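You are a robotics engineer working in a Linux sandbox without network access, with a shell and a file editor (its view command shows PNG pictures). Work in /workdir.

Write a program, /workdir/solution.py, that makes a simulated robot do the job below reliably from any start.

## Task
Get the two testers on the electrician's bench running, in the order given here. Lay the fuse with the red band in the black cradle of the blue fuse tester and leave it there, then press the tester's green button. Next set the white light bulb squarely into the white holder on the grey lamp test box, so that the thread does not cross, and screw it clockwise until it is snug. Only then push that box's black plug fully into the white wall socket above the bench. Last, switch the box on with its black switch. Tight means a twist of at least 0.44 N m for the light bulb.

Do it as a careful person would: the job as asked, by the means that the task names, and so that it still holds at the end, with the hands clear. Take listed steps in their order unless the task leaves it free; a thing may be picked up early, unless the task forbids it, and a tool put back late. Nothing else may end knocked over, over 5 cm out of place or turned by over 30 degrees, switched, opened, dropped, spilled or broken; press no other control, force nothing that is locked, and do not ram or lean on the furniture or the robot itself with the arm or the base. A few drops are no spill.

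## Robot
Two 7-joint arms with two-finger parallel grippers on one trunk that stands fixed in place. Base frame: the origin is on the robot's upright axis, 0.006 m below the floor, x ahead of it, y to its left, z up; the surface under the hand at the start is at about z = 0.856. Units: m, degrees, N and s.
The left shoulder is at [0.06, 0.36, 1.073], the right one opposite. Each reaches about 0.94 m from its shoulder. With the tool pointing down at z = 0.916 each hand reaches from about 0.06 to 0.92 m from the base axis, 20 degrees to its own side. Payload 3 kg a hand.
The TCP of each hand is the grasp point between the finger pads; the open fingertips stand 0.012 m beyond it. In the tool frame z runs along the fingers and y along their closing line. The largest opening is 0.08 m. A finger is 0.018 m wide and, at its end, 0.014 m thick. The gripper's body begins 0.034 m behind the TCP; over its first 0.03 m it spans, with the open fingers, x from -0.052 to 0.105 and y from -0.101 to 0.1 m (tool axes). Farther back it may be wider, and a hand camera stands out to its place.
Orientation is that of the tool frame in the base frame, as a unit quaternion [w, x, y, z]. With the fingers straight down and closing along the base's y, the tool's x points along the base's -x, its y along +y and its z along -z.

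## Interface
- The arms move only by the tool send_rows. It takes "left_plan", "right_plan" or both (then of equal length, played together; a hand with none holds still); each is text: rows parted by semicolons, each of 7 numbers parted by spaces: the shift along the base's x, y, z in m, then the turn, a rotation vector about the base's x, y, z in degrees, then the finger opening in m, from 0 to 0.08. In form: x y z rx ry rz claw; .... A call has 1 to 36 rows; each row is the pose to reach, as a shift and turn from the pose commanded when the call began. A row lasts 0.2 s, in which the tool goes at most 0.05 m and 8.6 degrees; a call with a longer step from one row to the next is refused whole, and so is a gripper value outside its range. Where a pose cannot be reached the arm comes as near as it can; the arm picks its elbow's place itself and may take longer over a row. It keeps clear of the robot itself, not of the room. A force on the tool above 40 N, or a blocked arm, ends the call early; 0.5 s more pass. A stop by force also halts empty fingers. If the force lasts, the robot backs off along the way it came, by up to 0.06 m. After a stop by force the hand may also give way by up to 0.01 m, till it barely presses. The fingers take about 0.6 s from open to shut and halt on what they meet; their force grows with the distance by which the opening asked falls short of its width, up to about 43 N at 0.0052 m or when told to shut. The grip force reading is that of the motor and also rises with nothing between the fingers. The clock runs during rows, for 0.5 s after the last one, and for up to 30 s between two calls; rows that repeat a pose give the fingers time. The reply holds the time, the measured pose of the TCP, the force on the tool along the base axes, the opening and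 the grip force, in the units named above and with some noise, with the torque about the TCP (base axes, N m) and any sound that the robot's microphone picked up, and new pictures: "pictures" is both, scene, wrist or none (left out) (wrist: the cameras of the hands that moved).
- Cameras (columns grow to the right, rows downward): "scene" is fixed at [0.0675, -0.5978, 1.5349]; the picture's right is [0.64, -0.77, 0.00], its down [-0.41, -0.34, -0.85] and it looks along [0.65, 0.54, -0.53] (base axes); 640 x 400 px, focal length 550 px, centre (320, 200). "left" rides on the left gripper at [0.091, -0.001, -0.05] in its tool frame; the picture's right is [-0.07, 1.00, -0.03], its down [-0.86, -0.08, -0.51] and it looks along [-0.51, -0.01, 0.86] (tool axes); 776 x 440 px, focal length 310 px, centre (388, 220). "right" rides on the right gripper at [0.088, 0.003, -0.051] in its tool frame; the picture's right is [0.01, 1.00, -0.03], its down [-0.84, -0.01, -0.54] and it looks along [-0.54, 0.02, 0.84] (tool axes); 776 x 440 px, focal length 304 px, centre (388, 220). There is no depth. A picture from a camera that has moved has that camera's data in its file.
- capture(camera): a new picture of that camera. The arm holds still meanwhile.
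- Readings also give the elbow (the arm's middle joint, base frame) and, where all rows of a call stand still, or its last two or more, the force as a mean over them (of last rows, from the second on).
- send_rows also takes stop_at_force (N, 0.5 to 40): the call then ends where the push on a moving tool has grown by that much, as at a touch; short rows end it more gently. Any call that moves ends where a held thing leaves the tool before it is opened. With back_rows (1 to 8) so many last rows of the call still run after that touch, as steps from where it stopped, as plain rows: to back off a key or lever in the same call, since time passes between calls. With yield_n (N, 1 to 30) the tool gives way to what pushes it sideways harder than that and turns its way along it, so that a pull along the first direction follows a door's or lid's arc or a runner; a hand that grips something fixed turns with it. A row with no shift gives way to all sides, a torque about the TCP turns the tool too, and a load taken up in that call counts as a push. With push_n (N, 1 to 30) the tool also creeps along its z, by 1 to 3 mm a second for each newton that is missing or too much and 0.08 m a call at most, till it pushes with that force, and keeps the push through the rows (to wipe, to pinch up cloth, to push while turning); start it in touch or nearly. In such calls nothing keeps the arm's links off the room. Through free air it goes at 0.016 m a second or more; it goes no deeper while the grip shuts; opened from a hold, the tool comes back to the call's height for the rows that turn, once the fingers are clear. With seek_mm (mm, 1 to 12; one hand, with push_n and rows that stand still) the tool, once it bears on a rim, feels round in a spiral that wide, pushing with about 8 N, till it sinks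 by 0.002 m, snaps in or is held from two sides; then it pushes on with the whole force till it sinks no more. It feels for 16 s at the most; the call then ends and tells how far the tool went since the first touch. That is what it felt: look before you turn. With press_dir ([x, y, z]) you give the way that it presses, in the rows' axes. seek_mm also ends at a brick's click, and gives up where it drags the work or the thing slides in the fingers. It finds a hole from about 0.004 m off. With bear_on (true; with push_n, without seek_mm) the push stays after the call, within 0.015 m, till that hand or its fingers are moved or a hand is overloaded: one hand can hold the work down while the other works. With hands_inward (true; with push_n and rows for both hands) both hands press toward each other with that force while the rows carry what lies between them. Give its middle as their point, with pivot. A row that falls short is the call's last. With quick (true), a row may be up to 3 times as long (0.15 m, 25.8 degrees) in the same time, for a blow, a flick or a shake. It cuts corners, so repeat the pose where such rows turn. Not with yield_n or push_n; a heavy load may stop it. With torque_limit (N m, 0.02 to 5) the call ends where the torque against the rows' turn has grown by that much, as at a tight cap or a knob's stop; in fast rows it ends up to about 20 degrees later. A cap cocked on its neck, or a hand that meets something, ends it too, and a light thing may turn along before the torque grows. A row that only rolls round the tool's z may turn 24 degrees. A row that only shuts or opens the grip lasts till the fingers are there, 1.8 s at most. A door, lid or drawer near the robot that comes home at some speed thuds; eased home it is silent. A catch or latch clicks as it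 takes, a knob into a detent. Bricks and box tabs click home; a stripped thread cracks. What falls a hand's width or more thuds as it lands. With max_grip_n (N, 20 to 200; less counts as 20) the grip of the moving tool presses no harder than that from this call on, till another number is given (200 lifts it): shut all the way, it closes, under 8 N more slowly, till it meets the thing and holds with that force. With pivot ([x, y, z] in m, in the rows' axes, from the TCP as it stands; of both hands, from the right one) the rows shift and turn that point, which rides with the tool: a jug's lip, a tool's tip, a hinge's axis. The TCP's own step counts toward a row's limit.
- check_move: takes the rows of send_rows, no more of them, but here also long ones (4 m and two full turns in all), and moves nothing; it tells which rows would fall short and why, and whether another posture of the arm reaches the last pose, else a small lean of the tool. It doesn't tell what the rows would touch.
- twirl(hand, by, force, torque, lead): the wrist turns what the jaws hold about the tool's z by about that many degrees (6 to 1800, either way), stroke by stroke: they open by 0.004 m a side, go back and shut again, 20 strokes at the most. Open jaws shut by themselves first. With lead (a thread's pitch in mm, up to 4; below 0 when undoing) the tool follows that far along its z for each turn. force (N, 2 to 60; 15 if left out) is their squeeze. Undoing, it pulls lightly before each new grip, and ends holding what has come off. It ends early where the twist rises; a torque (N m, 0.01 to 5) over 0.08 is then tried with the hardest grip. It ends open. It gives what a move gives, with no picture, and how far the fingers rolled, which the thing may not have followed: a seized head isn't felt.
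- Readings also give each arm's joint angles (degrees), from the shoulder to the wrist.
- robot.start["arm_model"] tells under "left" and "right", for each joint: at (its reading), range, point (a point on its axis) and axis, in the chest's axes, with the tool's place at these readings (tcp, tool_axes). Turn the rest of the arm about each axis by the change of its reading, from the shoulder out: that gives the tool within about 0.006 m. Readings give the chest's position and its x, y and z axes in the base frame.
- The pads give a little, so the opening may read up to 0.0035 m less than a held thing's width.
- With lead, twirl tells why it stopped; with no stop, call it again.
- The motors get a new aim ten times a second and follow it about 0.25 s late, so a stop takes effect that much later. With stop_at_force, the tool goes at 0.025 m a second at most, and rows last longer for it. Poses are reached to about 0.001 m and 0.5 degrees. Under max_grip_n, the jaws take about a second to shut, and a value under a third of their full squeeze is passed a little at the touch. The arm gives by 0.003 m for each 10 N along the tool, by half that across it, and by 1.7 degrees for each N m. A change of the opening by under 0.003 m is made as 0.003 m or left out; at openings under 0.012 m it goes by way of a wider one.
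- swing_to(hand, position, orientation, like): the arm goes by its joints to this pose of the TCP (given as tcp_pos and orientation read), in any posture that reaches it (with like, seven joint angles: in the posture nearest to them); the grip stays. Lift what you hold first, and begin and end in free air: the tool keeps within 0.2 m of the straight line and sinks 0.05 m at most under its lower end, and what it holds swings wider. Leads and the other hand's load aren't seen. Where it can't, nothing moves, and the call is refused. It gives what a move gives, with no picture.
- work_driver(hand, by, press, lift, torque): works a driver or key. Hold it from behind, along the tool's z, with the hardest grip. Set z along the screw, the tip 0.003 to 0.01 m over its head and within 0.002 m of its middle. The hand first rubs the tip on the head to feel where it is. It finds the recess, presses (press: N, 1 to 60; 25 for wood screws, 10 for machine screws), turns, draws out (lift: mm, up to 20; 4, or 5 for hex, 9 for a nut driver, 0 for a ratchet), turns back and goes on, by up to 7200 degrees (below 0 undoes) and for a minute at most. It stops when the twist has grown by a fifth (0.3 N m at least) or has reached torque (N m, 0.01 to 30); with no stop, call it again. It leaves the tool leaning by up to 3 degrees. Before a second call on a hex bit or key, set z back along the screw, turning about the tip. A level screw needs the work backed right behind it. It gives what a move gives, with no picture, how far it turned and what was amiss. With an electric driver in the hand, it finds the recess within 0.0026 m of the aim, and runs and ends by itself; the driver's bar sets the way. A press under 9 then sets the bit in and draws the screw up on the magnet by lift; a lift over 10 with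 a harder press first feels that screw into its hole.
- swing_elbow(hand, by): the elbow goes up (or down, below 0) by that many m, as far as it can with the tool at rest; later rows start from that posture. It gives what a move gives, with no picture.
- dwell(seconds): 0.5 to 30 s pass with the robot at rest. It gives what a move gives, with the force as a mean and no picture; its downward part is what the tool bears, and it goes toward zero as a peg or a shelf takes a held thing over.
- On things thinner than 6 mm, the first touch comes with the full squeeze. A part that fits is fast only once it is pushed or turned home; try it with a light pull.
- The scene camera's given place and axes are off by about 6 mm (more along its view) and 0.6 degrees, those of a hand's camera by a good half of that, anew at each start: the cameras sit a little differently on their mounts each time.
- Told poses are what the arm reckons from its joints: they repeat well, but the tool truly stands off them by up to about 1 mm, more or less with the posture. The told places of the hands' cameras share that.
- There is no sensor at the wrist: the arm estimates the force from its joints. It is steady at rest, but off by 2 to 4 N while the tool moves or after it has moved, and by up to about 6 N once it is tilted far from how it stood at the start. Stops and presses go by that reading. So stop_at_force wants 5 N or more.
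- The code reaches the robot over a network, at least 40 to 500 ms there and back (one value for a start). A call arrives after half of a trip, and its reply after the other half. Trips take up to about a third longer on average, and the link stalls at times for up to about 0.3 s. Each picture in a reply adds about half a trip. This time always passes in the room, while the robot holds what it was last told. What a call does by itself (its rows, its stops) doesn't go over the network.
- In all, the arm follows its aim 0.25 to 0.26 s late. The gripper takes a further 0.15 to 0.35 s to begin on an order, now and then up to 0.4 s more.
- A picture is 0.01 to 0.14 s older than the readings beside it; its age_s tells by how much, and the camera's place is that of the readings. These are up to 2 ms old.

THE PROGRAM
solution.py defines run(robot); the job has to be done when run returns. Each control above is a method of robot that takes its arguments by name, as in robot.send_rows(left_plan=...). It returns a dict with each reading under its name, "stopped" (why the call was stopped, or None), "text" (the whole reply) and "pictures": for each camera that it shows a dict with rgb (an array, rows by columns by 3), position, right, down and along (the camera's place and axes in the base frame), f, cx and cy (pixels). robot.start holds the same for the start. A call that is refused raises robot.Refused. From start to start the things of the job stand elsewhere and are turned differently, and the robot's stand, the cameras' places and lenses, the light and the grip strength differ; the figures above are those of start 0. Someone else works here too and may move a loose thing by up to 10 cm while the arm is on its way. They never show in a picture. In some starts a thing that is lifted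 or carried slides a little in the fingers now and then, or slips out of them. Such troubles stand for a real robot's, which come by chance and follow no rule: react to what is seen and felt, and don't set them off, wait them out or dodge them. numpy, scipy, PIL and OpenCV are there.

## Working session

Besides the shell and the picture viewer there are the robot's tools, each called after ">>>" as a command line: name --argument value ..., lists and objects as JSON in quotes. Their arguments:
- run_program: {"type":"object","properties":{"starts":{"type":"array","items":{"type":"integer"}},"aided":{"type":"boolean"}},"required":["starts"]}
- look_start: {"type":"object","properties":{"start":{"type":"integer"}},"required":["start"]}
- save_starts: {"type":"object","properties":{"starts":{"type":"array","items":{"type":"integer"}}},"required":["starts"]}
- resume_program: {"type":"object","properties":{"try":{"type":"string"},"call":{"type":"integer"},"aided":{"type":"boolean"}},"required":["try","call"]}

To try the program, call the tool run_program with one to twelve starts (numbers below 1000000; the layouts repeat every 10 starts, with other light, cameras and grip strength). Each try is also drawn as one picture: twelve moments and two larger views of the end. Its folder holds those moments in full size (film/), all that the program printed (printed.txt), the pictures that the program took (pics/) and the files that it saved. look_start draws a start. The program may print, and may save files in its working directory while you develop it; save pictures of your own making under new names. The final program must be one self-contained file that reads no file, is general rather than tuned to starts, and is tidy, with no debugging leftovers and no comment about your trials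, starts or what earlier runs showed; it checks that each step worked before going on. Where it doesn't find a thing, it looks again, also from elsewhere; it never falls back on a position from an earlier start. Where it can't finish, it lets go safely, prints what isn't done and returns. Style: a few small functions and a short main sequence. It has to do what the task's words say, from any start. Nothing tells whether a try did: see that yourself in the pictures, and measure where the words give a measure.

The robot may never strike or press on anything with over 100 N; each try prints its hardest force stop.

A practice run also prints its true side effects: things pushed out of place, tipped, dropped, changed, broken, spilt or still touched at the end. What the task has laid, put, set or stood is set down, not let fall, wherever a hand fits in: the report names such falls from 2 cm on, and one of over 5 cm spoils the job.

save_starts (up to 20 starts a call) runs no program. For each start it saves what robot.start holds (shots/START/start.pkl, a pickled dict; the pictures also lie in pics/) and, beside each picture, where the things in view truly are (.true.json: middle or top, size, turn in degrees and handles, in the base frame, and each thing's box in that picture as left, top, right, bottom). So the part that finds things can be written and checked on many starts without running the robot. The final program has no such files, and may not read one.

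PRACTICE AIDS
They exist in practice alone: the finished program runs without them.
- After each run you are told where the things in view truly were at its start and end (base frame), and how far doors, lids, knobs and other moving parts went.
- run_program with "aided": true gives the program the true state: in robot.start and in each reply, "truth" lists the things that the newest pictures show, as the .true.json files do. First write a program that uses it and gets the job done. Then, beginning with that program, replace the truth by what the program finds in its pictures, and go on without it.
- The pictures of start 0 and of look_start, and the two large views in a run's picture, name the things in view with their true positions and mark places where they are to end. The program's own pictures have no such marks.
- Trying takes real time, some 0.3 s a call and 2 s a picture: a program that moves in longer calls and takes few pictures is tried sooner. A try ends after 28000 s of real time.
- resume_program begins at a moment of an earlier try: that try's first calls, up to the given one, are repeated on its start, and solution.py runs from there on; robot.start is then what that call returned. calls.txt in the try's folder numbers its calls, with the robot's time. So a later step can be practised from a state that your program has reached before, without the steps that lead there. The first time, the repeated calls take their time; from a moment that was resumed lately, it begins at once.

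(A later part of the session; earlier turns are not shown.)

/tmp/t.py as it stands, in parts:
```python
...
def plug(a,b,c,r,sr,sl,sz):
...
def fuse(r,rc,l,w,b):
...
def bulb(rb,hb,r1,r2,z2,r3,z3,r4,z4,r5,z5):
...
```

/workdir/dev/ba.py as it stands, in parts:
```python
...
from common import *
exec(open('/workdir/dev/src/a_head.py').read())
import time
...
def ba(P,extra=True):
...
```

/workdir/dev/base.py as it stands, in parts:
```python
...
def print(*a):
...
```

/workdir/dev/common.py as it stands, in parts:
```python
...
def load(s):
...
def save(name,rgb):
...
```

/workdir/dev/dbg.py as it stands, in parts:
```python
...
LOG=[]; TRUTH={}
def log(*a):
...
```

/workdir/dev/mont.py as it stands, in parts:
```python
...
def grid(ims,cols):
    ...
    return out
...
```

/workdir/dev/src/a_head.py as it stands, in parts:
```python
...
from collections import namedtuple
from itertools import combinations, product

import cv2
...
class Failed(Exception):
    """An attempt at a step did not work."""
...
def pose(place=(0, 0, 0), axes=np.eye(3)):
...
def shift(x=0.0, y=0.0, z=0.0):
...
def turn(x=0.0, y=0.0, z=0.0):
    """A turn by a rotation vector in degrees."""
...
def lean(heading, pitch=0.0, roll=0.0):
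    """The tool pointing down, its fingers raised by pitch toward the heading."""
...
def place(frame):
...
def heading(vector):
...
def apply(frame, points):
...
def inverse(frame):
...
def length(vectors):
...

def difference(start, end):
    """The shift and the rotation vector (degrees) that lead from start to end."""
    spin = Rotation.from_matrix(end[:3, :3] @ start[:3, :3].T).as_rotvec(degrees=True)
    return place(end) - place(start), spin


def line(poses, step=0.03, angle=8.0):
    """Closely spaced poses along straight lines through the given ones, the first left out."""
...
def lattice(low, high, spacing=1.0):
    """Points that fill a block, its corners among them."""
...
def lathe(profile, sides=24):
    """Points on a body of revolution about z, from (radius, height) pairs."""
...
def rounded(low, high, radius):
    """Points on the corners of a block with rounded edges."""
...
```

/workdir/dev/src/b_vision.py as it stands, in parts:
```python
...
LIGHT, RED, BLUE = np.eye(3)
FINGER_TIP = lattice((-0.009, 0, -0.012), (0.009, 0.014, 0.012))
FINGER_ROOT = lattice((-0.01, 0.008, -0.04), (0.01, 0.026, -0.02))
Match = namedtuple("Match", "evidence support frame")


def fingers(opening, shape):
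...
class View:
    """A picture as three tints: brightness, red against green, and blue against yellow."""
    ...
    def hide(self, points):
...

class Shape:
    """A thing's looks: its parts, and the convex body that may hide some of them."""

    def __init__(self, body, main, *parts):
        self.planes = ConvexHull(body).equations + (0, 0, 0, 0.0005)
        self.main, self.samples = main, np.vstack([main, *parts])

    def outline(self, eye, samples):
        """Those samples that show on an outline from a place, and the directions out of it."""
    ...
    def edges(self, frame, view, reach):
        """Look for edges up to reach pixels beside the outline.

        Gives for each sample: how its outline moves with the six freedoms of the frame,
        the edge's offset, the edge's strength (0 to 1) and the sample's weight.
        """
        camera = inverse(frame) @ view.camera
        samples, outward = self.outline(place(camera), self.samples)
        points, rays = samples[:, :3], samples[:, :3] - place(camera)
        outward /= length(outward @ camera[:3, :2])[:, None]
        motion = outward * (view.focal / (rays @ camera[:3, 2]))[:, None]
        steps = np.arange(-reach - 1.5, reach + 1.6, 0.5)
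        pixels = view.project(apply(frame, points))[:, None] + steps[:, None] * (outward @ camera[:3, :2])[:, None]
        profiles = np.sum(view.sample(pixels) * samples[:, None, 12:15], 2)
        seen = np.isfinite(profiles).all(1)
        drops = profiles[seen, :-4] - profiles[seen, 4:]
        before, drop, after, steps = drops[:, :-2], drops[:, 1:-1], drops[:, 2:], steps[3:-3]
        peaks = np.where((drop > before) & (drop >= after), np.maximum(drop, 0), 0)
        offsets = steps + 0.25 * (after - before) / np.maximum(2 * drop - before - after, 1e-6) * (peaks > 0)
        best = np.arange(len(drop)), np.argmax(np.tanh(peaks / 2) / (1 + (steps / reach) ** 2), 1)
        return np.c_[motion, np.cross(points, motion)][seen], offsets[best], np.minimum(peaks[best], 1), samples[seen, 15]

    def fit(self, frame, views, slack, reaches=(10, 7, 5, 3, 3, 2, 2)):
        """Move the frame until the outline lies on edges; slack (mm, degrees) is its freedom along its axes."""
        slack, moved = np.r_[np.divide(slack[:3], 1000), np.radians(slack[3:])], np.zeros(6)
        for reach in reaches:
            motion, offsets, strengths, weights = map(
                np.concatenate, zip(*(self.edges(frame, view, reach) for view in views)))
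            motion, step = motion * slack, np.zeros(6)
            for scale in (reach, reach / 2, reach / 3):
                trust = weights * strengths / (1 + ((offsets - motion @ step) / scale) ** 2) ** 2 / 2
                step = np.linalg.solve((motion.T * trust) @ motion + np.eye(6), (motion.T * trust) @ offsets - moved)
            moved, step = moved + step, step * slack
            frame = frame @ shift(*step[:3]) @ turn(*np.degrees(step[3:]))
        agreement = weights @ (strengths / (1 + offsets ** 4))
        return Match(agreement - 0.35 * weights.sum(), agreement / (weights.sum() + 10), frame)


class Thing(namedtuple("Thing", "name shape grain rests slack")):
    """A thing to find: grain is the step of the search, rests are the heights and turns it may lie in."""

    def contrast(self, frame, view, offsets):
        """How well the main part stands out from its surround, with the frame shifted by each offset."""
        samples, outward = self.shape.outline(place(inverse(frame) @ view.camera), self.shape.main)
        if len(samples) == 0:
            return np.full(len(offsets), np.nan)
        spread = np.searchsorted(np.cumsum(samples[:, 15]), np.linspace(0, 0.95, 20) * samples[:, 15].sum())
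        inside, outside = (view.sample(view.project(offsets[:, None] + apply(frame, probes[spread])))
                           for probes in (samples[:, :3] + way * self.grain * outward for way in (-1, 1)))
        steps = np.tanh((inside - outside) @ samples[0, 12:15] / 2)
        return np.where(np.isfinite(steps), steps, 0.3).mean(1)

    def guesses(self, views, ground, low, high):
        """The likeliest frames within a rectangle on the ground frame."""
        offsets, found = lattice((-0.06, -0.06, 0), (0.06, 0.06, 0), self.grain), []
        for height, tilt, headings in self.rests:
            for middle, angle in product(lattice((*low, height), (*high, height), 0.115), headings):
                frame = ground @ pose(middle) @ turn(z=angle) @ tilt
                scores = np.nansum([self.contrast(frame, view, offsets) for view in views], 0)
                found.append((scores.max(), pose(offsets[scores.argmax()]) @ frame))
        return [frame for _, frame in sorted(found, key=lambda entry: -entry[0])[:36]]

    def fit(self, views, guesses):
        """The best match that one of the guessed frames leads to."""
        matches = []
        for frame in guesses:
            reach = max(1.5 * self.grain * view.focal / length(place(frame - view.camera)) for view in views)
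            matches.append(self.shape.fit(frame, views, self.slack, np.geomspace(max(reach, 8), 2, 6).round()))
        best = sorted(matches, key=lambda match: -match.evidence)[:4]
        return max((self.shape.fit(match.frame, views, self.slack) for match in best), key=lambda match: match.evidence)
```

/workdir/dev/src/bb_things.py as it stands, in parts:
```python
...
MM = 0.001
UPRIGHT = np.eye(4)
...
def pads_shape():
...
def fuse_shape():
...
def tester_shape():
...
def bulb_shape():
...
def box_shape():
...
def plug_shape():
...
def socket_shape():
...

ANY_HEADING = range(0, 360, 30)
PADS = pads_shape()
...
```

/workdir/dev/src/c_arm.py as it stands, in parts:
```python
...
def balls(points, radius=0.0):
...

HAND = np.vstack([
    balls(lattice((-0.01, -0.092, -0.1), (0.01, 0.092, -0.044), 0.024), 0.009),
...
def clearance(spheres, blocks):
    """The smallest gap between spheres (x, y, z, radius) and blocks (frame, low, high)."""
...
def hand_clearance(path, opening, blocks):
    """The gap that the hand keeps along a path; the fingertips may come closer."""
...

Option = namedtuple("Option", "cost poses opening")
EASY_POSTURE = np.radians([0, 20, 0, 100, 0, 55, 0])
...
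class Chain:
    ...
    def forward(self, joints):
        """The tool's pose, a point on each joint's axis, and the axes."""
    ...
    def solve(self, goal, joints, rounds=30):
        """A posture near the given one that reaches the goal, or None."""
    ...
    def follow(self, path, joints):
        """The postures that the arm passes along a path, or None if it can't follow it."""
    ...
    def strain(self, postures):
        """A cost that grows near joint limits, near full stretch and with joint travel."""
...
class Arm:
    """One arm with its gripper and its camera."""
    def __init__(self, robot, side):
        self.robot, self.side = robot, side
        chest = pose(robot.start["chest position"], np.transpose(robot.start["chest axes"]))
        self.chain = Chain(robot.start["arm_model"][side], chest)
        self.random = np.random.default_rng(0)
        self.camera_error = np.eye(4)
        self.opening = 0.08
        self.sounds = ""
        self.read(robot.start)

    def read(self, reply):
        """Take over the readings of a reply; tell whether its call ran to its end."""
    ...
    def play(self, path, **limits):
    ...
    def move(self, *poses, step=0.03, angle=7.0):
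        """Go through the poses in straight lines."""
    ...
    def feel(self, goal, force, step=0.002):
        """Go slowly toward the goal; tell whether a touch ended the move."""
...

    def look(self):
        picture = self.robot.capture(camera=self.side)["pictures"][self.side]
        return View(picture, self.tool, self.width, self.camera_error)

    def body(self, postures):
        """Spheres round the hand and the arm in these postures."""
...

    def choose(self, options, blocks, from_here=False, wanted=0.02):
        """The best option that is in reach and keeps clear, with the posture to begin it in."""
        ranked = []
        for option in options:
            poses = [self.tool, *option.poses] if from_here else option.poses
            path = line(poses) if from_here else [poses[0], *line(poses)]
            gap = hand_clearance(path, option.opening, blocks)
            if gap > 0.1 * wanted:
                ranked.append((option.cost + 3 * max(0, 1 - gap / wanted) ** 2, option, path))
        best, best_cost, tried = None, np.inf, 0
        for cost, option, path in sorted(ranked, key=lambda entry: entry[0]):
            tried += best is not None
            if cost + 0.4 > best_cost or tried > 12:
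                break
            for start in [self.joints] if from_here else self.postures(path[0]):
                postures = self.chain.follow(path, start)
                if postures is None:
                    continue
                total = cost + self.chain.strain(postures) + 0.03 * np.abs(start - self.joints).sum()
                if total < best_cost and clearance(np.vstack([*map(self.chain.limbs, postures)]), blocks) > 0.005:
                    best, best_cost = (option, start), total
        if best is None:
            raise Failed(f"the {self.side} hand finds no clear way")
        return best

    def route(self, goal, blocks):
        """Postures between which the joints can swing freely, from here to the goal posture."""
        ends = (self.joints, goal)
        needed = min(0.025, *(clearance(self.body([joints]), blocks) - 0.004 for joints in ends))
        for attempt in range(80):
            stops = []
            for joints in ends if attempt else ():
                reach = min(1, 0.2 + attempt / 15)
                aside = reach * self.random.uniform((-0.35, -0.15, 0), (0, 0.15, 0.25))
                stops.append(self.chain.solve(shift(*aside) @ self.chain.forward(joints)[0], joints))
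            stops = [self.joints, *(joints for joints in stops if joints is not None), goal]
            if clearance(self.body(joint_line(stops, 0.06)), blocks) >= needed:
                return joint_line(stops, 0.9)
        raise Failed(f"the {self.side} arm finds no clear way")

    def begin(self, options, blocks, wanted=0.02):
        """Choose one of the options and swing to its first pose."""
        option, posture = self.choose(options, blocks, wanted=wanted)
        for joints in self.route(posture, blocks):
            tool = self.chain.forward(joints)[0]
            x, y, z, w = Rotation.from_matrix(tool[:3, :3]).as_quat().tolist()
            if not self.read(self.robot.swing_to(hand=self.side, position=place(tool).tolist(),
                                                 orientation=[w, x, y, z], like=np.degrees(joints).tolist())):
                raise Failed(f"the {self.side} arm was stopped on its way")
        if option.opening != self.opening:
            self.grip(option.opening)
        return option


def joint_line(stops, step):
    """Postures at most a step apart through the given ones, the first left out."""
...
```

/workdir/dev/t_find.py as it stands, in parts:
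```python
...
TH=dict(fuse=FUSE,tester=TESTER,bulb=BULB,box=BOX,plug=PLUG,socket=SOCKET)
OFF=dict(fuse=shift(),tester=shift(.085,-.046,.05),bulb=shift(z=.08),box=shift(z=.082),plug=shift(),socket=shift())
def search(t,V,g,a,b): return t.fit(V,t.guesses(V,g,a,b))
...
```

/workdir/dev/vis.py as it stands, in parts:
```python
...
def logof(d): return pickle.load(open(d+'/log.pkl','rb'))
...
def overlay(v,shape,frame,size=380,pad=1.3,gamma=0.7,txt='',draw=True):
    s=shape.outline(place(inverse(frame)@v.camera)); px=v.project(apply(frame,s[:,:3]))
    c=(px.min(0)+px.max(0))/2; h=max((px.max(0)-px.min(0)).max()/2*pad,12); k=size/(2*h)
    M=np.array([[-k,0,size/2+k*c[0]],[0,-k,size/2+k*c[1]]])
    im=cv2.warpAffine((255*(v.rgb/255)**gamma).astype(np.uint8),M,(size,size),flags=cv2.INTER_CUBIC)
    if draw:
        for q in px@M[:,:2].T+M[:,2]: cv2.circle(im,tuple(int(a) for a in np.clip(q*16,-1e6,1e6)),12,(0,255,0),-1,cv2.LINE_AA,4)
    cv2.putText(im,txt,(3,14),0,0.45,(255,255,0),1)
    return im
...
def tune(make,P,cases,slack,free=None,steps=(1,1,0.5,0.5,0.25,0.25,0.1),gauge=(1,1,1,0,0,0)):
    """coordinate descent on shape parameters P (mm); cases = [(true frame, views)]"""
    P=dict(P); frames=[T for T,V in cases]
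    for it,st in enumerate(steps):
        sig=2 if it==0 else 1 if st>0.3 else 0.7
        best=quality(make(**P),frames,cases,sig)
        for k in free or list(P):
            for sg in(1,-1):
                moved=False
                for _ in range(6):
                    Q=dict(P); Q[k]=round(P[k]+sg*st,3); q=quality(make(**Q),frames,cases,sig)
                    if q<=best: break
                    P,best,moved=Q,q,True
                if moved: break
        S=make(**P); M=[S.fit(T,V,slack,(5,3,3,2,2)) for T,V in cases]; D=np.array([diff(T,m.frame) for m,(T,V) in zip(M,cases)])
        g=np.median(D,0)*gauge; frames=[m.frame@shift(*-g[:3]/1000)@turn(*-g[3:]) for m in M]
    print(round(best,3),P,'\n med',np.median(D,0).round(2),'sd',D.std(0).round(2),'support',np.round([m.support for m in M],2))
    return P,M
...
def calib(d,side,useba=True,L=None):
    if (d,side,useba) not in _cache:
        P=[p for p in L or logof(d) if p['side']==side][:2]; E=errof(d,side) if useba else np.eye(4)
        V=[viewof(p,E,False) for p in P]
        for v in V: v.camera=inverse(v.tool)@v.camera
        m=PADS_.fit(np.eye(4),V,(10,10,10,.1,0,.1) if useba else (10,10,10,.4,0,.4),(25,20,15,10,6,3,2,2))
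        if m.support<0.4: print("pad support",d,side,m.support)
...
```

```bash
cd /workdir
python3 - <<'E'
s=open('dev/src/b_vision.py').read()
s=s.replace('''        seen = np.isfinite(profiles).all(1)
''','''        seen = np.isfinite(profiles[:, np.abs(steps) <= 2]).all(1)
''').replace('''        offsets = steps + 0.25 * (after - before) / np.maximum(2 * drop - before - after, 1e-6) * (peaks > 0)
''','''        offsets = steps + np.where(peaks > 0, (after - before) / (8 * drop - 4 * before - 4 * after + 1e-6), 0)
''').replace('''    def fit(self, frame, views, slack, reaches=(10, 7, 5, 3, 3, 2, 2)):
        """Move the frame until the outline lies on edges; slack (mm, degrees) is its freedom along its axes."""
        slack, moved = np.r_[np.divide(slack[:3], 1000), np.radians(slack[3:])], np.zeros(6)
        for reach in reaches:
''','''    def fit(self, frame, views, slack, widest=8, axes=np.eye(3)):
        """Move the frame till the outline lies on edges; slack (mm, degrees) is its freedom along the axes."""
        modes, moved = np.kron(np.eye(2), axes) * np.r_[np.divide(slack[:3], 1000), np.radians(slack[3:])], np.zeros(6)
        for reach in np.geomspace(max(widest, 8), 2, 7).round():
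''').replace("motion, step = motion * slack, np.zeros(6)","motion, step = motion @ modes, np.zeros(6)").replace("moved + step, step * slack","moved + step, modes @ step")
s=s.replace('Match = namedtuple("Match", "evidence support frame")\n','')
s=s.replace('''class Shape:''','''class Match(namedtuple("Match", "evidence support frame")):
    """A fitted frame, with the sum and the share of its outline that lies on edges; true if convincing."""

    def __bool__(self):
        return bool(self.support > 0.45 and self.evidence > 12)


def best_of(matches):
    return max(matches, key=lambda match: match.evidence)


class Shape:''')
a=s.index('    def guesses(')
s=s[:a]+'''    def guesses(self, views, ground, low, high):
        """The likeliest frames within a rectangle on the ground frame."""
        offsets = lattice((-0.06, -0.06, 0), (0.06, 0.06, 0), self.grain)
        for height, turned in self.rests:
            frames = [ground @ pose(middle) @ turned for middle in lattice((*low, height), (*high, height), 0.115)]
            scores = np.array([sum(self.contrast(frame, view, offsets) for view in views) for frame in frames])
            for tile in np.argsort(-scores.max(1))[:2 + len(frames) // 20]:
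                yield pose(offsets[scores[tile].argmax()]) @ frames[tile]

    def fit(self, views, guesses):
        """The best match that one of the guessed frames leads to."""
        matches = []
        for frame in guesses:
            scale = max(view.focal / length(place(frame - view.camera)) for view in views)
            matches.append(self.shape.fit(frame, views, self.slack, 1.5 * self.grain * scale))
        matches.sort(key=lambda match: -match.evidence)
        return best_of(self.shape.fit(match.frame, views, self.slack) for match in matches[:4])


'''
s=s.replace('''class Thing(namedtuple("Thing", "name shape grain rests slack")):
    """A thing to find: grain is the step of the search, rests are the heights and turns it may lie in."""
''','''@dataclass(eq=False)
class Thing:
    name: str
    shape: Shape
    grain: float  # the step of a search for it
    rests: list  # the heights and turns in which it may lie
    slack: tuple  # how far it may be off such a rest, in mm and degrees
    bulk: list  # the corners of blocks that enclose it, in mm
''').replace("return np.full(len(offsets), np.nan)","return np.zeros(len(offsets))")
open('dev/src/b_vision.py','w').write(s)

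s=open('dev/src/a_head.py').read()
s=s.replace("from itertools import combinations, product","from dataclasses import dataclass\nfrom itertools import product")
open('dev/src/a_head.py','w').write(s)
s=open('dev/ba.py').read(); open('dev/ba.py','w').write("from itertools import combinations\n"+s)

s=open('dev/src/bb_things.py').read()
a=s.index('ANY_HEADING =')
s=s[:a]+'''def lever_shape():
    lever = MM * rounded((-6.5, -28, -5), (6.5, -4, 5), 2)
    return Shape(lever, part(lever, -10 * LIGHT, 0.001))


def rests(height, step, tilt=UPRIGHT, span=360):
    return [(height, turn(z=angle) @ tilt) for angle in range(0, span, step)]


PADS, LEVER = pads_shape(), lever_shape()
SOCKET = Thing("wall socket", socket_shape(), 0.015, [(0.17, turn(z=angle)) for angle in (-10, 0, 10)],
               (30, 30, 15, 0, 0, 10), [((0, -42, -42), (42, 42, 42))])
FUSE = Thing("red fuse", fuse_shape(), 0.0033, rests(0.009, 30, span=180) + rests(0.051, 30, span=180),
             (10, 10, 4, 0, 3, 20), [((-25, -9, -9), (25, 9, 9))])
TESTER = Thing("fuse tester", tester_shape(), 0.015, rests(0.05, 20), (10, 10, 3, 0, 0, 20),
               [((-125, -20, -50), (35, 112, -9)), ((-108, 11, -9), (-62, 81, 1)), ((-10, -10, -9), (10, 10, 0))])
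BULB = Thing("bulb", bulb_shape(), 0.008, rests(0.08, 360) + rests(0.033, 30, turn(y=78)),
             (10, 10, 10, 10, 10, 0), [((-27, -27, -40), (27, 27, 27)), ((-13, -13, -80), (13, 13, -40))])
BOX = Thing("lamp test box", box_shape(), 0.015, rests(0.095, 15), (10, 10, 3, 0, 0, 20),
            [((-60, -70, -95), (140, 70, -25)), ((-19, -19, -25), (19, 19, 0))])
PLUG = Thing("plug", plug_shape(), 0.007, rests(0.031, 30), (10, 10, 3, 10, 10, 20),
             [((-17, -19, -12), (17, 19, 12)), ((-12, -2, -31), (12, 2, -12))])

CRADLE = shift(-0.085, 0.046, 0.001) @ turn(z=90)  # the fuse's place, from the tester's button
HOLDER = shift(z=0.06)  # the bulb's place before it is turned, from the holder's mouth
SWITCH = shift(0.09, -0.07, -0.06)  # the lever's pivot, from the holder's mouth
PLUGGED = shift(-0.012) @ turn(y=-90) @ turn(z=-90)  # the plug's place with its cord down, from the socket


'''
open('dev/src/bb_things.py','w').write(s)

s=open('dev/src/c_arm.py').read()
s=s.replace('''        self.camera_error = np.eye(4)
''','''        self.mount_error = np.eye(4)
''').replace('''    def look(self):
        picture = self.robot.capture(camera=self.side)["pictures"][self.side]
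        return View(picture, self.tool, self.width, self.camera_error)
''','''    def picture(self):
        picture = self.robot.capture(camera=self.side)["pictures"][self.side]
        told = pose(picture["position"], np.transpose([picture[axis] for axis in ("right", "down", "along")]))
        return View(picture, self.tool @ self.mount_error @ inverse(self.tool) @ told)

    def look(self):
        """A picture with the fingers blanked out."""
        view = self.picture()
        for finger in fingers(self.width - 0.001, 1.1 * np.vstack([FINGER_TIP, FINGER_ROOT])):
            view.hide(apply(self.tool, finger))
        return view

    def calibrate(self):
        """Correct the camera's place by where it sees the open finger pads."""
        views = [self.picture()]
        match = best_of(PADS.fit(self.tool @ pose(offset), views, (8, 8, 8, 0.5, 0, 0.5), 20)
                        for offset in lattice((-0.004,) * 3, (0.004,) * 3))
        if not match:
            raise Failed(f"the {self.side} camera does not see the fingers")
        self.mount_error = inverse(match.frame) @ self.tool @ self.mount_error
''')
a=s.index('    def choose('); b=s.index('    def begin(')
s=s[:a]+'''    def choose(self, options, blocks, from_here=False, wanted=0.02):
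        """The best option that is in reach and keeps clear, with the posture to begin it in."""
        def penalty(option, path):
            gap = hand_clearance(path, option.opening, blocks) / wanted
            return option.cost + 3 * max(0, 1 - gap) ** 2 if gap > 0.15 else np.inf

        best, best_cost, tried = None, np.inf, 0
        for least, option in sorted(((penalty(o, o.poses), o) for o in options), key=lambda entry: entry[0]):
            if least + 0.4 >= best_cost or tried > 25:
                break
            path = line([self.tool if from_here else option.poses[0], *option.poses])
            cost = penalty(option, path)
            if cost >= best_cost:
                continue
            tried += best is not None
            for start in [self.joints] if from_here else self.postures(path[0]):
                postures = self.chain.follow(path, start)
                if postures is None:
                    continue
                total = cost + self.chain.strain(postures) + 0.04 * np.abs(start - self.joints).sum()
                if total < best_cost and clearance(np.vstack([*map(self.chain.limbs, postures)]), blocks) > 0.005:
                    best, best_cost = (option, start), total
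        if best is None:
            raise Failed(f"the {self.side} hand finds no clear way")
        return best

    def route(self, goal, blocks):
        """Postures between which the joints can swing freely, from here to the goal posture."""
        needed = min(0.025, *(clearance(self.body([joints]), blocks) - 0.004 for joints in (self.joints, goal)))

        def free(start, end):
            return clearance(self.body(joint_line([start, end], 0.06)), blocks) >= needed

        trees = [[self.joints]], [[goal]]
        for _ in range(150):
            if free(trees[0][-1][-1], trees[1][-1][-1]):
                return joint_line(trees[0][-1] + trees[1][-1][::-1], 0.9)
            for tree in trees:
                branch = tree[self.random.integers(len(tree))]
                tool = self.chain.forward(branch[-1])[0]
                aside = self.random.uniform((0.3, -0.5, 1.0), (0.5, 0.4, 1.3)) - place(tool)
                joints = self.chain.solve(shift(*aside * self.random.random(3)) @ tool, branch[-1])
                if joints is not None and free(branch[-1], joints):
                    tree.append(branch + [joints])
        raise Failed(f"the {self.side} arm finds no clear way")

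'''+s[b:]
s=s.replace('Option = namedtuple("Option", "cost poses opening")','Option = namedtuple("Option", "cost poses opening", defaults=[0.08])')
open('dev/src/c_arm.py','w').write(s)
s=open('dev/vis.py').read()
s=s.replace(",(25,20,15,10,6,3,2,2))",",25)").replace("slack,(5,3,3,2,2))","slack)").replace("s=shape.outline(place(inverse(frame)@v.camera));","s=shape.outline(place(inverse(frame)@v.camera),shape.samples)[0];")
open('dev/vis.py','w').write(s)
E
sed -i 's/box=shift(z=.082)/box=shift(z=.095)/' dev/t_find.py
cat > dev/src/d_bench.py <<'E'
# ---------------------------------------------------------------- the bench

# Blocks to keep clear of, from the bench top below the socket: x into the wall, y to the left.
FURNITURE = {
    "bench": ((-0.58, -0.35, -0.5), (0.05, 0.97, 0)),
    "back wall": ((0.04, -1, -1), (1, 2, 2)),
    "side wall": ((-2, -1.5, -1), (1, -0.5, 2)),
    "drawer cabinet": ((-0.185, 0.14, 0.35), (0.1, 0.76, 0.64)),
    "parts bin": ((-0.58, -0.26, 0), (-0.31, -0.07, 0.08)),
    "stock at the front": ((-0.58, 0.02, 0), (-0.32, 0.415, 0.037)),
    "stock at the back": ((-0.165, 0.455, 0), (0.05, 0.97, 0.04)),
}
TRUNK = ((-0.3, -0.25, 0), (0.12, 0.25, 1.2))


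class Bench:
    """What is known of the workplace, and the two arms that work at it."""

    def __init__(self, robot):
        self.left, self.right = Arm(robot, "left"), Arm(robot, "right")
        self.ground = None
        self.frames = {}

    def blocks(self, arm, *without):
        """All that the arm has to keep clear of, the given things left out."""
        other = self.left if arm is self.right else self.right
        limbs = other.body([other.joints])
        blocks = [(UPRIGHT, *TRUNK), (UPRIGHT, limbs[:, :3].min(0) - 0.07, limbs[:, :3].max(0) + 0.07)]
        blocks += [(self.ground, *corners) for corners in FURNITURE.values()]
        return blocks + [(frame, *MM * np.array(corners)) for thing, frame in self.frames.items()
                         if thing not in without for corners in thing.bulk]

    def look_at(self, arm, target, distance, pitch, count, *without):
        """Pictures of a place from different sides."""
        blocks, views = self.blocks(arm), []
        tools = {(side, rise, far): pose(target) @ lean(side, pitch + rise) @ stand_off(distance + far)
                 for side, rise, far in product(range(-75, 91, 15), range(-15, 46, 15), (0, 0.05, 0.1))}
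        eyes = {key: apply(tool, CAMERA) - target for key, tool in tools.items()}
        others = self.blocks(arm, *without)
        hidden = {key: clearance(balls(target + np.outer(np.linspace(0.25, 1, 16), eye)), others) < 0.02
                  for key, eye in eyes.items()}
        for _ in range(count):
            options = []
            for (side, rise, far), tool in tools.items():
                apart = min([55] + [angle(eyes[side, rise, far], place(view.camera) - target) for view in views])
                cost = abs(side + 20) / 90 + abs(rise) / 40 + 12 * far - apart / 20 + 4 * hidden[side, rise, far]
                options.append(Option(cost, [tool]))
            arm.begin(options, blocks, wanted=0.04)
            views.append(arm.look())
        return views

    def survey(self, arm, thing):
        """Look over the whole bench for a thing, beginning on the arm's own side."""
        for y in (0.55, 0.3, 0.75) if arm is self.left else (0.15, 0.45, -0.1):
            views = self.look_at(arm, apply(self.ground, (-0.4 if y > 0.5 else -0.22, y, 0.1)), 0.33, 0, 2)
            match = thing.fit(views, thing.guesses(views, self.ground, (-0.55, -0.3), (-0.02, 0.92)))
            if match:
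                return match.frame
        raise Failed(f"the {thing.name} is nowhere to be seen")

    def locate(self, arm, thing, pitch=0, count=2):
        """Find a thing and measure from close by where it is."""
        for _ in range(3):
            if thing not in self.frames:
                self.frames[thing] = self.survey(arm, thing)
            views = self.look_at(arm, place(self.frames[thing]), 0.2, pitch, count, thing)
            known = self.frames.pop(thing)
            near = apply(inverse(self.ground), place(known))[:2]
            match = thing.fit(views, [known, *thing.guesses(views, self.ground, near - 0.057, near + 0.057)])
            if match:
                self.frames[thing] = match.frame
                if length(place(match.frame - known)) < 0.04:
                    return match.frame
        raise Failed(f"the {thing.name} can't be made out")

    def confirm(self, thing, view):
        """Correct a thing's place by one more picture; tell whether that shows it there."""
        match = thing.shape.fit(self.frames[thing], [view], np.minimum(thing.slack, (2, 2, 1, 0.5, 0.5, 1)), 14)
        if match:
            self.frames[thing] = match.frame
        return bool(match)

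    def park(self, arm):
        arm.begin([Option(0, [rest_pose(arm)])], self.blocks(arm))


def rest_pose(arm):
    return shift(0.34, 0.42 if arm.side == "left" else -0.42, 1.25) @ lean(0, 15)


def stand_off(distance):
    """The tool's shift from a place that its camera sees from this distance, clear of the fingers."""
    return shift(*distance * np.array([0.42, 0, -0.91]) - CAMERA)


# ---------------------------------------------------------------- carrying

def raised(frame, by):
    return shift(z=by) @ frame


def held_frame(arm, thing, grip):
    """See how a thing sits between the fingers, given the tool's last known pose in the thing's frame."""
    views, sliding = [arm.look()], lattice((-0.005, 0, -0.005), (0.005, 0, 0.005), 0.005)
    match = best_of(thing.shape.fit(arm.tool @ pose(slide) @ inverse(grip), views, (4, 0.5, 4, 0, 5, 0), 20,
                                    grip[:3, :3]) for slide in sliding)
    if arm.width < 0.012:
        raise Failed(f"the {thing.name} is not in the hand")
    return match.frame if match else arm.tool @ inverse(grip)


def pick(bench, arm, thing, grips, ways):
    """Take a thing with one of the grips that also suits one of the ways on; return that grip."""
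    frame = bench.frames[thing]
    options = [Option(grip.cost + way.cost, [frame @ at for at in grip.poses] + [at @ grip.poses[-1] for at in way.poses],
                      grip.opening) for grip, way in product(grips, ways(frame))]
    option = arm.begin(options, bench.blocks(arm, thing), bench.blocks(arm))
    grip = inverse(frame) @ option.poses[1]
    if not bench.confirm(thing, arm.look()):
        raise Failed(f"the {thing.name} is no longer where it was")
    if arm.feel(bench.frames[thing] @ grip, 9) and length(place(bench.frames[thing] @ grip - arm.tool)) > 0.005:
        raise Failed(f"something is in the way of the {thing.name}")
    arm.load = thing, grip
    arm.grip(0)
    arm.move(raised(arm.tool, 0.02), step=0.01)


def carry(bench, arm, ways, rest):
    """Bring the held thing along the best of its ways, all but so many last poses; return these."""
    thing, grip = arm.load
    frame = held_frame(arm, thing, grip)
    grip = inverse(frame) @ arm.tool
    arm.load = thing, grip
    options = [Option(way.cost, [at @ grip for at in way.poses], arm.width + 0.01) for way in ways(frame)]
    poses = arm.choose(options, bench.blocks(arm, thing), from_here=True)[0].poses
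    arm.move(*poses[:-rest], step=0.015, angle=5)
    return [tool @ inverse(grip) for tool in poses[-rest:]]


def align(bench, arm, target, before):
    """Look at the held thing and its target, and bring it to a pose in the target's frame; return the grip."""
    thing, grip = arm.load
    grip = inverse(held_frame(arm, thing, grip)) @ arm.tool
    arm.load = thing, grip
    bench.confirm(target, arm.look())
    arm.move(bench.frames[target] @ before @ grip, step=0.005, angle=3)
    return grip


def let_go(bench, arm):
    thing, grip = arm.load
    bench.frames[thing], arm.load = arm.tool @ inverse(grip), None
    arm.grip(min(0.08, arm.width + 0.016))
    withdraw(bench, arm, thing)


def withdraw(bench, arm, *without):
    """Draw the fingers back from what they were at."""
    options = [Option(abs(up) * 10 - back * 20, [raised(arm.tool @ shift(z=-back), up)], arm.width)
               for back, up in product((0.07, 0.05, 0.03), (0, 0.02, -0.02))]
    arm.move(*arm.choose(options, bench.blocks(arm, *without), from_here=True, wanted=0.01)[0].poses, step=0.015)


E
cat > dev/src/e_steps.py <<'E'
# ---------------------------------------------------------------- the steps

def find_the_bench(bench):
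    """Draw both hands back, check their cameras and find the wall socket, from which the room is laid out."""
    for arm in (bench.left, bench.right):
        arm.move(rest_pose(arm) @ turn(z=arm.random.uniform(-10, 10)))
        arm.calibrate()
    arm, views = bench.right, []
    for y, side in ((0.12, -10), (-0.12, 0)):
        arm.move(shift(y=y) @ rest_pose(arm) @ turn(z=arm.random.uniform(-10, 10) - side))
        views.append(arm.look())
    match = SOCKET.fit(views, SOCKET.guesses(views, shift(z=0.856), (0.6, -1), (1.2, 0.2)))
    if not match:
        raise Failed("the wall socket is nowhere to be seen")
    bench.frames[SOCKET], bench.ground = match.frame, raised(match.frame, -0.17)
    views = bench.look_at(arm, apply(bench.ground, (-0.22, 0.25, 0.1)), 0.35, 0, 2)
    for thing in (BOX, BULB, PLUG):
        match = thing.fit(views, thing.guesses(views, bench.ground, (-0.55, -0.3), (-0.02, 0.92)))
        if match:
            bench.frames[thing] = match.frame
    bench.park(arm)


def grips_from(frame, headings, pitches, opening, back=0.05):
    """Ways to close the fingers round a frame's origin."""
    return [Option(abs(pitch) / 40, [frame @ lean(side, pitch) @ shift(z=-back), frame @ lean(side, pitch)], opening)
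            for side, pitch in product(headings, pitches)]


def dearer(options, by):
    return [option._replace(cost=option.cost + by) for option in options]


def lay_the_fuse(bench):
    arm = bench.left

    def ways(fuse):
        cradle = bench.frames[TESTER] @ CRADLE
        return [Option(10 * height, [raised(fuse, cradle[2, 3] + height - fuse[2, 3]),
                                     *(raised(cradle @ turn(z=end), up) for up in (height, 0.025, 0.009))])
                for end, height in product((0, 180), (0.03, 0.09))]

    def in_cradle():
        offset = place(inverse(bench.frames[TESTER] @ CRADLE) @ bench.locate(arm, FUSE))
        return np.all(np.abs(offset) < (0.007, 0.011, 0.006))

    bench.locate(arm, TESTER)
    if in_cradle():
        return
    pitches = range(-30, 31, 15)
    pick(bench, arm, FUSE, grips_from(shift(z=0.007), (0, 180), pitches, 0.036)
         + dearer(grips_from(shift(z=0.007), (90, 270), pitches, 0.064), 1), ways)
    before, goal = (inverse(bench.frames[TESTER]) @ at for at in carry(bench, arm, ways, 2))
    grip = align(bench, arm, TESTER, before)
    if arm.feel(raised(bench.frames[TESTER] @ goal @ grip, -0.012), 6):
        arm.move(raised(arm.tool, 0.001))
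    let_go(bench, arm)
    if not in_cradle():
        raise Failed("the fuse does not lie in the cradle")


def press_the_button(bench):
    arm, button = bench.left, bench.frames[TESTER]
    arm.begin(grips_from(raised(button, 0.016), range(-60, 61, 30), [0], 0, 0.03), bench.blocks(arm))
    above = arm.tool
    arm.look()
    arm.feel(raised(above, -0.05), 6)
    arm.feel(raised(above, -0.05), 25)
    arm.look()
    arm.move(raised(above, 0.03))
    arm.look()
    bench.look_at(arm, place(button), 0.2, 0, 1)
    bench.park(arm)


def fit_the_bulb(bench):
    arm = bench.right

    def ways(bulb):
        seat = pose(place(bench.frames[BOX] @ HOLDER))
        ends = [seat @ turn(z=heading(bulb[:, 1]) - 90 + more) for more in (0, -30, 30, -60, 60)]
        return [Option(length(difference(bulb, end)[1]) / 90 + 60 / stroke,
                       [raised(bulb, seat[2, 3] + 0.035 - bulb[2, 3]), raised(end, 0.035), raised(end, 0.028), end,
                        end @ turn(z=-stroke)]) for end, stroke in product(ends, (100, 60, 35))]

    bench.locate(arm, BOX)
    bench.locate(arm, BULB, 15)
    pick(bench, arm, BULB, grips_from(UPRIGHT, range(-60, 91, 30), range(0, 71, 10), 0.08, 0.07)
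         + dearer(grips_from(UPRIGHT, range(120, 271, 30), range(-80, -39, 10), 0.08, 0.07), 1), ways)
    before, seat, end = (inverse(bench.frames[BOX]) @ at for at in carry(bench, arm, ways, 3))
    for aside in [(0, 0, 0), *lathe([(0.002, 0)], 6)]:
        grip = align(bench, arm, BOX, pose(aside) @ before)
        goal = bench.frames[BOX] @ pose(aside) @ seat @ grip
        arm.feel(raised(goal, -0.006), 6)
        if arm.tool[2, 3] < goal[2, 3] + 0.005:
            break
        arm.move(raised(goal, 0.028), step=0.005)
    else:
        raise Failed("the bulb does not enter the holder")
    stroke, start, turned = length(difference(seat, end)[1]), arm.tool, 0
    axis = pose(place(start @ inverse(grip)))
    while turned < 600:
        path = [axis @ shift(z=-0.001 - part * 1e-5) @ turn(z=-part) @ inverse(axis) @ start
                for part in np.arange(3, stroke + 1, 3)]
        whole = arm.play(path, torque_limit=0.65)
        done = length(difference(start, arm.tool)[1])
        turned += done
        if not whole:
            break
        arm.grip(0.074)
        arm.move(start)
        arm.grip(0)
    let_go(bench, arm)
    bench.locate(arm, BOX, 20)


def plug_in(bench):
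    arm = bench.right

    def ways(plug):
        home = bench.frames[SOCKET] @ PLUGGED
        level = home @ shift(z=0.06) @ turn(x=-90)
        return [Option(0, [raised(plug, bench.ground[2, 3] + height - plug[2, 3]), *stop, home @ shift(z=0.04), home @ shift(z=0.028), home @ shift(z=0.005)])
                for height, stop in product((0.08, 0.13), ([], [raised(level, -0.03)]))]

    bench.locate(arm, SOCKET, 35)
    bench.locate(arm, PLUG, 10, 3)
    pitches = range(-50, 51, 10)
    pick(bench, arm, PLUG, grips_from(shift(z=0.004), (90, 270), pitches, 0.056)
         + dearer(grips_from(shift(z=0.004), (40, 140, 220, 320), pitches, 0.068), 3), ways)
    before, goal = (inverse(bench.frames[SOCKET]) @ at for at in carry(bench, arm, ways, 2))
    grip = align(bench, arm, SOCKET, before)
    arm.feel(bench.frames[SOCKET] @ PLUGGED @ shift(z=-0.015) @ grip, 36)
    arm.look()
    let_go(bench, arm)
    bench.locate(arm, PLUG, 35)


def switch_on(bench):
    arm = bench.right
    pivot = bench.locate(arm, BOX, 20) @ SWITCH
    options = []
    for pitch, roll, twist in product(range(10, 61, 10), (0, 180), (0, -15, 15, -30, 30)):
        pinch = turn(x=25) @ shift(y=-0.025) @ turn(y=twist) @ turn(x=-25) @ lean(90, pitch, roll)
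        options.append(Option(abs(pitch - 40) / 40 + abs(twist) / 10,
                              [pivot @ pinch @ shift(z=-0.05), *(pivot @ turn(x=-up) @ pinch for up in range(0, 41, 10))], 0.03))
    option = arm.begin(options, bench.blocks(arm))
    arm.look()
    arm.feel(option.poses[1], 8)
    arm.grip(0)
    arm.move(*option.poses[2:], angle=4)
    arm.grip(0.03)
    withdraw(bench, arm)
    bench.look_at(arm, apply(pivot, (0, -0.02, 0)), 0.2, 15, 2)
    bench.park(arm)


def run(robot):
    bench = Bench(robot)
    for step in (find_the_bench, lay_the_fuse, press_the_button, fit_the_bulb, plug_in, switch_on):
        step(bench)
E
python3 - <<'E'
s=open('/workdir/dev/src/c_arm.py').read()
s=s.replace('''    def begin(self, options, blocks, wanted=0.02):
        """Choose one of the options and swing to its first pose."""
        option, posture = self.choose(options, blocks, wanted=wanted)
        for joints in self.route(posture, blocks):''','''    def begin(self, options, blocks, on_the_way=(), wanted=0.02):
        """Choose one of the options and swing to its first pose, clear of further blocks on the way."""
        option, posture = self.choose(options, blocks, wanted=wanted)
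        for joints in self.route(posture, on_the_way or blocks):''')
s=s.replace("        self.sounds = \"\"\n","        self.sounds = \"\"\n        self.load = None\n")
s=s.replace("HAND = np.vstack([","CAMERA = np.array([0.09, 0, -0.05])\nHAND = np.vstack([")
open('/workdir/dev/src/c_arm.py','w').write(s)
s=open('/workdir/dev/src/a_head.py').read()
s=s.replace('''def difference(''','''def angle(one, other):
    return np.degrees(np.arctan2(length(np.cross(one, other)), np.dot(one, other)))


def difference(''')
open('/workdir/dev/src/a_head.py','w').write(s)
E
cat > dev/dbg2.py <<'E'

# ---- more debug hooks: errors against the truth
def _true(name):
    T=TRUTH
    try:
        if name=='red fuse': t=T['red fuse']; return np.array(t['centre']),t
        if name=='fuse tester': t=T['fuse cradle']; return apply(pose(t['top'])@turn(z=t['yaw']+90),(.085,-.046,.008)),t
        if name=='bulb': t=T['light bulb']; return np.array(t['centre']),t
        if name=='lamp test box': t=T['lamp test box']; return apply(pose(t['centre'])@turn(z=t['yaw']),(-.04,0,.0475)),t
        if name=='plug': t=T['lamp test box plug']; return np.array(t['centre']),t
        if name=='wall socket': t=T['lamp test box socket']; return apply(pose(t['centre'])@turn(z=t['yaw']+90),(-.011,0,0)),t
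    except KeyError: pass
    return None,None
def _err(thing,F):
    p,t=_true(thing.name); c=apply(F,{'bulb':(0,0,-.0265),'plug':(0,0,-.0095)}.get(thing.name,(0,0,0)))
    s='yaw %.0f tilt %.1f'%(heading(F[:,0]),angle(F[:3,2],(0,0,1)))
    return f'{c.round(3)} {s}' if p is None else f'err {((c-p)*1000).round(1)} {s} (true {t["yaw"]:.0f} {t.get("tilt")})'
FITS=[]; _last=[None]
def _wrap(owner,name,after=None,before=None):
    f=owner[name] if isinstance(owner,dict) else getattr(owner,name)
    def g(*a,**k):
        if before: before(*a,**k)
        r=f(*a,**k)
        if after: after(r,*a,**k)
        return r
    g.__name__=f.__name__; g.__doc__=f.__doc__
    if isinstance(owner,dict): owner[name]=g
    else: setattr(owner,name,g)
_G=globals()
def _m(): m=_last[0]; return 'sup %.2f ev %.0f'%(m.support,m.evidence)
def _note(kind,thing,F,n=1):
    FITS.append((kind,thing.name,F,[(len(LOG)-n+i,_cams[len(LOG)-n+i]) for i in range(n)])); log(f'#{len(FITS)-1} [{SPY.n}]',kind,thing.name,_m(),_err(thing,F))
_cams={}
def _tool(T): return 'head %.0f lean %.0f xz %.1f'%(heading(T[:,2]) if T[2,2]>-.999 else heading(-T[:,0]),angle(T[:3,2],(0,0,-1)),T[2,0])
_wrap(Arm,'picture',lambda v,a:_cams.__setitem__(len(LOG)-1,v.camera))
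_wrap(Shape,'fit',lambda r,*a,**k:_last.__setitem__(0,r))
_wrap(_G,'best_of',lambda r,*a:_last.__setitem__(0,r))
_wrap(Arm,'calibrate',lambda r,a:log('# calib',a.side,_m(),(place(a.mount_error)*1000).round(1)))
_wrap(Thing,'fit',lambda r,t,v,g:_note('fit',t,r.frame,len(v)))
_wrap(Bench,'confirm',lambda r,b,t,v:_note('confirm',t,_last[0].frame))
def _held(r,arm,t,grip):
    _note('held',t,_last[0].frame); mv,sp=difference(inverse(grip),inverse(arm.tool)@_last[0].frame); log('#    slide',(mv*1000).round(1),sp.round(1),'w',arm.width)
_wrap(_G,'held_frame',_held)
def _chosen(r,arm,options,blocks,*a,**k):
    o=r[0]
    if len(o.poses)>1: log('# chose of',len(options),'cost %.1f'%o.cost,_tool(o.poses[1]),'->',_tool(o.poses[-1]),'gap %.0f'%(1000*hand_clearance(line([o.poses[0],*o.poses]),o.opening,blocks)),'open %.3f'%o.opening)
_wrap(Arm,'choose',_chosen)
for _n in ('find_the_bench','lay_the_fuse','press_the_button','fit_the_bulb','set_the_bulb','screw_the_bulb','plug_in','switch_on','recover'):
    if _n in _G: _wrap(_G,_n,before=lambda *a,_n=_n,**k:(log('##',_n,'call',SPY.n,'cpu %.0f'%time.process_time()),setattr(SPY,'tag',_n)))
_wrap(Failed,'__init__',before=lambda s,*a:log('#! FAILED',*a))
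_run2=run
def run(robot):
    try: _run2(robot)
    finally: pickle.dump(FITS,open('fits.pkl','wb'))
E
cat > dev/mk <<'E'
#!/bin/bash
# usage: dev/mk [extra files]  -> solution.py (with debug hooks);  dev/mk final -> clean
cd /workdir; if [ "$1" = final ]; then cat dev/src/a_* dev/src/b_* dev/src/bb_* dev/src/[c-e]_* > solution.py; else cat dev/src/a_* dev/src/b_* dev/src/bb_* dev/src/[c-e]_* "$@" dev/dbg.py dev/dbg2.py > solution.py; fi; python3 -B -c "import solution"
E
cat > dev/fits.py <<'E'
import sys; sys.path.insert(0,'/workdir/dev')
from vis import *
d=sorted(glob.glob('/workdir/runs/%s*'%sys.argv[1]))[0]; L=logof(d); F=pickle.load(open(d+'/fits.pkl','rb'))
TH={t.name:t for t in globals().values() if isinstance(t,Thing)}; ims=[]
for i in map(int,sys.argv[2:]):
    kind,n,fr,V=F[i]
    for k,c in V:
        v=View(L[k],c); v.rgb=L[k]['rgb']; ims.append(overlay(v,TH[n].shape,fr,380,1.6,0.7,f'#{i} p{k} {kind} {n}'))
save('/tmp/m.png',grid(ims,min(4,len(ims))))
E
dev/mk
```

```text
(no output)
```

>>> run_program --starts '[5]' --aided true

```text
start 5: the program crashed; ended at 84 s after 48 calls; force stops 0; side effects: none; picture: runs/016_start5/film.png
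truly, at the start (base frame, m): red fuse middle [0.367, 0.266, 0.851], turned 153.0 degrees; fuse cradle top [0.466, 0.235, 0.884], turned -95.0 degrees; fuse test button middle [0.547, 0.183, 0.888], slid to -0.0 (shut 0.0, open 0.004); lamp test box middle [0.649, -0.277, 0.89], turned -48.0 degrees; lamp test box plug middle [0.598, -0.545, 0.864], turned 48.0 degrees; lamp test box socket middle [0.835, -0.441, 1.012], turned -94.0 degrees; lamp test switch middle [0.621, -0.369, 0.871], turned to -0.0 degrees (shut 0.0, open 50.0); ties drawer middle [0.773, -0.036, 1.429], slid to 0.0252 (shut 0.0, open 0.128); spares drawer middle [0.798, -0.038, 1.299], slid to -0.0 (shut 0.0, open 0.128); ferrules drawer middle [0.78, 0.064, 1.429], slid to 0.0252 (shut 0.0, open 0.128); saddles drawer middle [0.759, -0.235, 1.299], slid to 0.0252 (shut 0.0, open 0.128); pins drawer middle [0.798, -0.038, 1.364], slid to 0.0 (shut 0.0, open 0.128); caps drawer middle [0.805, 0.062, 1.299], slid to -0.0 (shut 0.0, open 0.128); blanks drawer middle [0.805, 0.062, 1.364], slid to 0.0 (shut 0.0, open 0.128); bushes drawer middle [0.798, -0.038, 1.234], slid to 0.0 (shut 0.0, open 0.128); couplers drawer middle [0.805, 0.062, 1.234], slid to -0.0 (shut 0.0, open 0.128)
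truly, at the end (base frame, m): red fuse middle [0.35, 0.189, 0.851], turned 151.0 degrees; fuse cradle top [0.466, 0.235, 0.884], turned -95.0 degrees; fuse test button middle [0.547, 0.183, 0.888], slid to -0.0 (shut 0.0, open 0.004); lamp test box middle [0.649, -0.277, 0.89], turned -48.0 degrees; lamp test box plug middle [0.598, -0.545, 0.864], turned 48.0 degrees; lamp test box socket middle [0.835, -0.441, 1.012], turned -94.0 degrees; lamp test switch middle [0.621, -0.369, 0.871], turned to -0.0 degrees (shut 0.0, open 50.0); fuse tester middle [0.506, 0.231, 0.868], turned -95.0 degrees; yellow fuse middle [0.39, 0.062, 0.851], turned -131.0 degrees; voltage pen middle [0.481, 0.453, 0.851], turned -84.0 degrees; blue fuse middle [0.474, 0.034, 0.851], turned -54.0 degrees; single back box middle [0.358, -0.04, 0.86], turned -87.0 degrees; single back box middle [0.449, -0.054, 0.86], turned -96.0 degrees; light bulb middle [0.56, -0.044, 0.896], turned -5.0 degrees; junction box middle [0.75, 0.168, 0.856], turned -94.0 degrees; junction box middle [0.764, 0.254, 0.856], turned -96.0 degrees
truly, parts that move: fuse test button slides from 0 (shut) to 4 (open) mm: -0 at the start, -0 to -0 on the way, -0 at the end; lamp test switch turns from 0 (shut) to 50 (open) degrees: -0 at the start, -0 to -0 on the way, -0 at the end; ties drawer slides from 0 (shut) to 128 (open) mm: 25.2 at the start, 25.2 to 25.2 on the way, 25.2 at the end; spares drawer slides from 0 (shut) to 128 (open) mm: -0 at the start, -0 to -0 on the way, -0 at the end; ferrules drawer slides from 0 (shut) to 128 (open) mm: 25.2 at the start, 25.2 to 25.2 on the way, 25.2 at the end; saddles drawer slides from 0 (shut) to 128 (open) mm: 25.2 at the start, 25.2 to 25.2 on the way, 25.2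 at the end; pins drawer slides from 0 (shut) to 128 (open) mm: 0 at the start, 0 to 0 on the way, 0 at the end; caps drawer slides from 0 (shut) to 128 (open) mm: -0 at the start, -0 to -0 on the way, -0 at the end
Traceback (most recent call last):
  File "solution.py", line 1016, in run
    try: _run2(robot)
         ~~~~~^^^^^^^
  File "solution.py", line 961, in run
    try: _run(SPY)
         ~~~~^^^^^
  File "solution.py", line 923, in run
    step(bench)
    ~~~~^^^^^^^
  File "solution.py", line 986, in g
    r=f(*a,**k)
  File "solution.py", line 813, in lay_the_fuse
    pick(bench, arm, FUSE, grips_from(shift(z=0.007), (0, 180), pitches, 0.036)
    ~~~~^^^^^^^^^^^^^^^^^^^^^^^^^^^^^^^^^^^^^^^^^^^^^^^^^^^^^^^^^^^^^^^^^^^^^^^
  File "solution.py", line 719, in pick
    raise Failed(f"the {thing.name} is no longer where it was")
<run_path>.Failed: the red fuse is no longer where it was
```

```bash
cd /workdir && cat > dev/lg <<'E'
#!/bin/bash
# usage: dev/lg RUNPREFIX [grep pattern]
for d in /workdir/runs/$1*; do echo "=== ${d##*/}"; grep -E "${2:-^[^.]}" $d/log.txt | sed 's/ q \[[^]]*\]//; s/send_rows //; s/  */ /g' | cut -c1-${W:-190}; done
E
dev/lg 016; python3 - <<'E'
import pickle
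L=pickle.load(open('/workdir/runs/016_start5/log.pkl','rb'))
for p in L[-8:]: print(p['tag'],p['truth']['red fuse']['centre'],p['reply']['left_tcp_pos'])
E
```

```text
=== 016_start5
## find_the_bench call 0 cpu 1
# calib left sup 0.69 ev 36 [-0.6 -2.5 -1.3]
# calib right sup 0.68 ev 35 [-3.6 3.1 5.4]
#0 [8] fit wall socket sup 0.90 ev 183 err [ 2.2 0.5 -0.4] yaw -5 tilt 0.0 (true -94 90)
#1 [15] fit lamp test box sup 0.89 ev 302 err [-0.3 0.7 0.8] yaw -48 tilt 0.0 (true -48 0)
#2 [15] fit bulb sup 0.76 ev 133 err [0.7 0.6 1.5] yaw -5 tilt 1.7 (true -5 0)
#3 [15] fit plug sup 0.81 ev 55 err [ 1.1 -0.8 -1.5] yaw 48 tilt 1.4 (true 48 1)
## lay_the_fuse call 16 cpu 9
#4 [22] fit fuse tester sup 0.74 ev 275 err [ 1.3 0.8 -1.3] yaw -4 tilt 0.0 (true -95 None)
#5 [30] fit fuse tester sup 0.54 ev 116 err [ 1.7 0.9 -1.1] yaw -4 tilt 0.0 (true -95 None)
#6 [38] fit red fuse sup 0.73 ev 66 err [ 0.7 0.9 -1.5] yaw 153 tilt 1.8 (true 153 0)
#7 [45] fit red fuse sup 0.73 ev 116 err [-0.2 0.7 0.2] yaw 153 tilt 0.2 (true 153 0)
# chose of 80 cost 0.3 head -27 lean 0 xz -0.0 -> head -94 lean 0 xz -0.0 gap 16 open 0.036
#8 [48] confirm red fuse sup 0.04 ev -38 err [17. 78.3 0.2] yaw 153 tilt 0.2 (true 151 0)
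#! FAILED the red fuse is no longer where it was
cpu 24 pictures 18
22 lay_the_fuse [0.367, 0.266, 0.851] [0.4162, 0.3448, 1.0845]
26 lay_the_fuse [0.367, 0.266, 0.851] [0.5542, 0.1812, 1.0229]
30 lay_the_fuse [0.367, 0.266, 0.851] [0.5037, 0.2602, 0.9888]
34 lay_the_fuse [0.367, 0.266, 0.851] [0.4245, 0.1533, 1.1918]
38 lay_the_fuse [0.367, 0.266, 0.851] [0.4156, 0.3445, 1.0844]
42 lay_the_fuse [0.367, 0.266, 0.851] [0.3735, 0.2657, 0.9816]
45 lay_the_fuse [0.367, 0.266, 0.851] [0.3693, 0.2613, 0.981]
48 lay_the_fuse [0.35, 0.189, 0.851] [0.3668, 0.2669, 0.9081]
```

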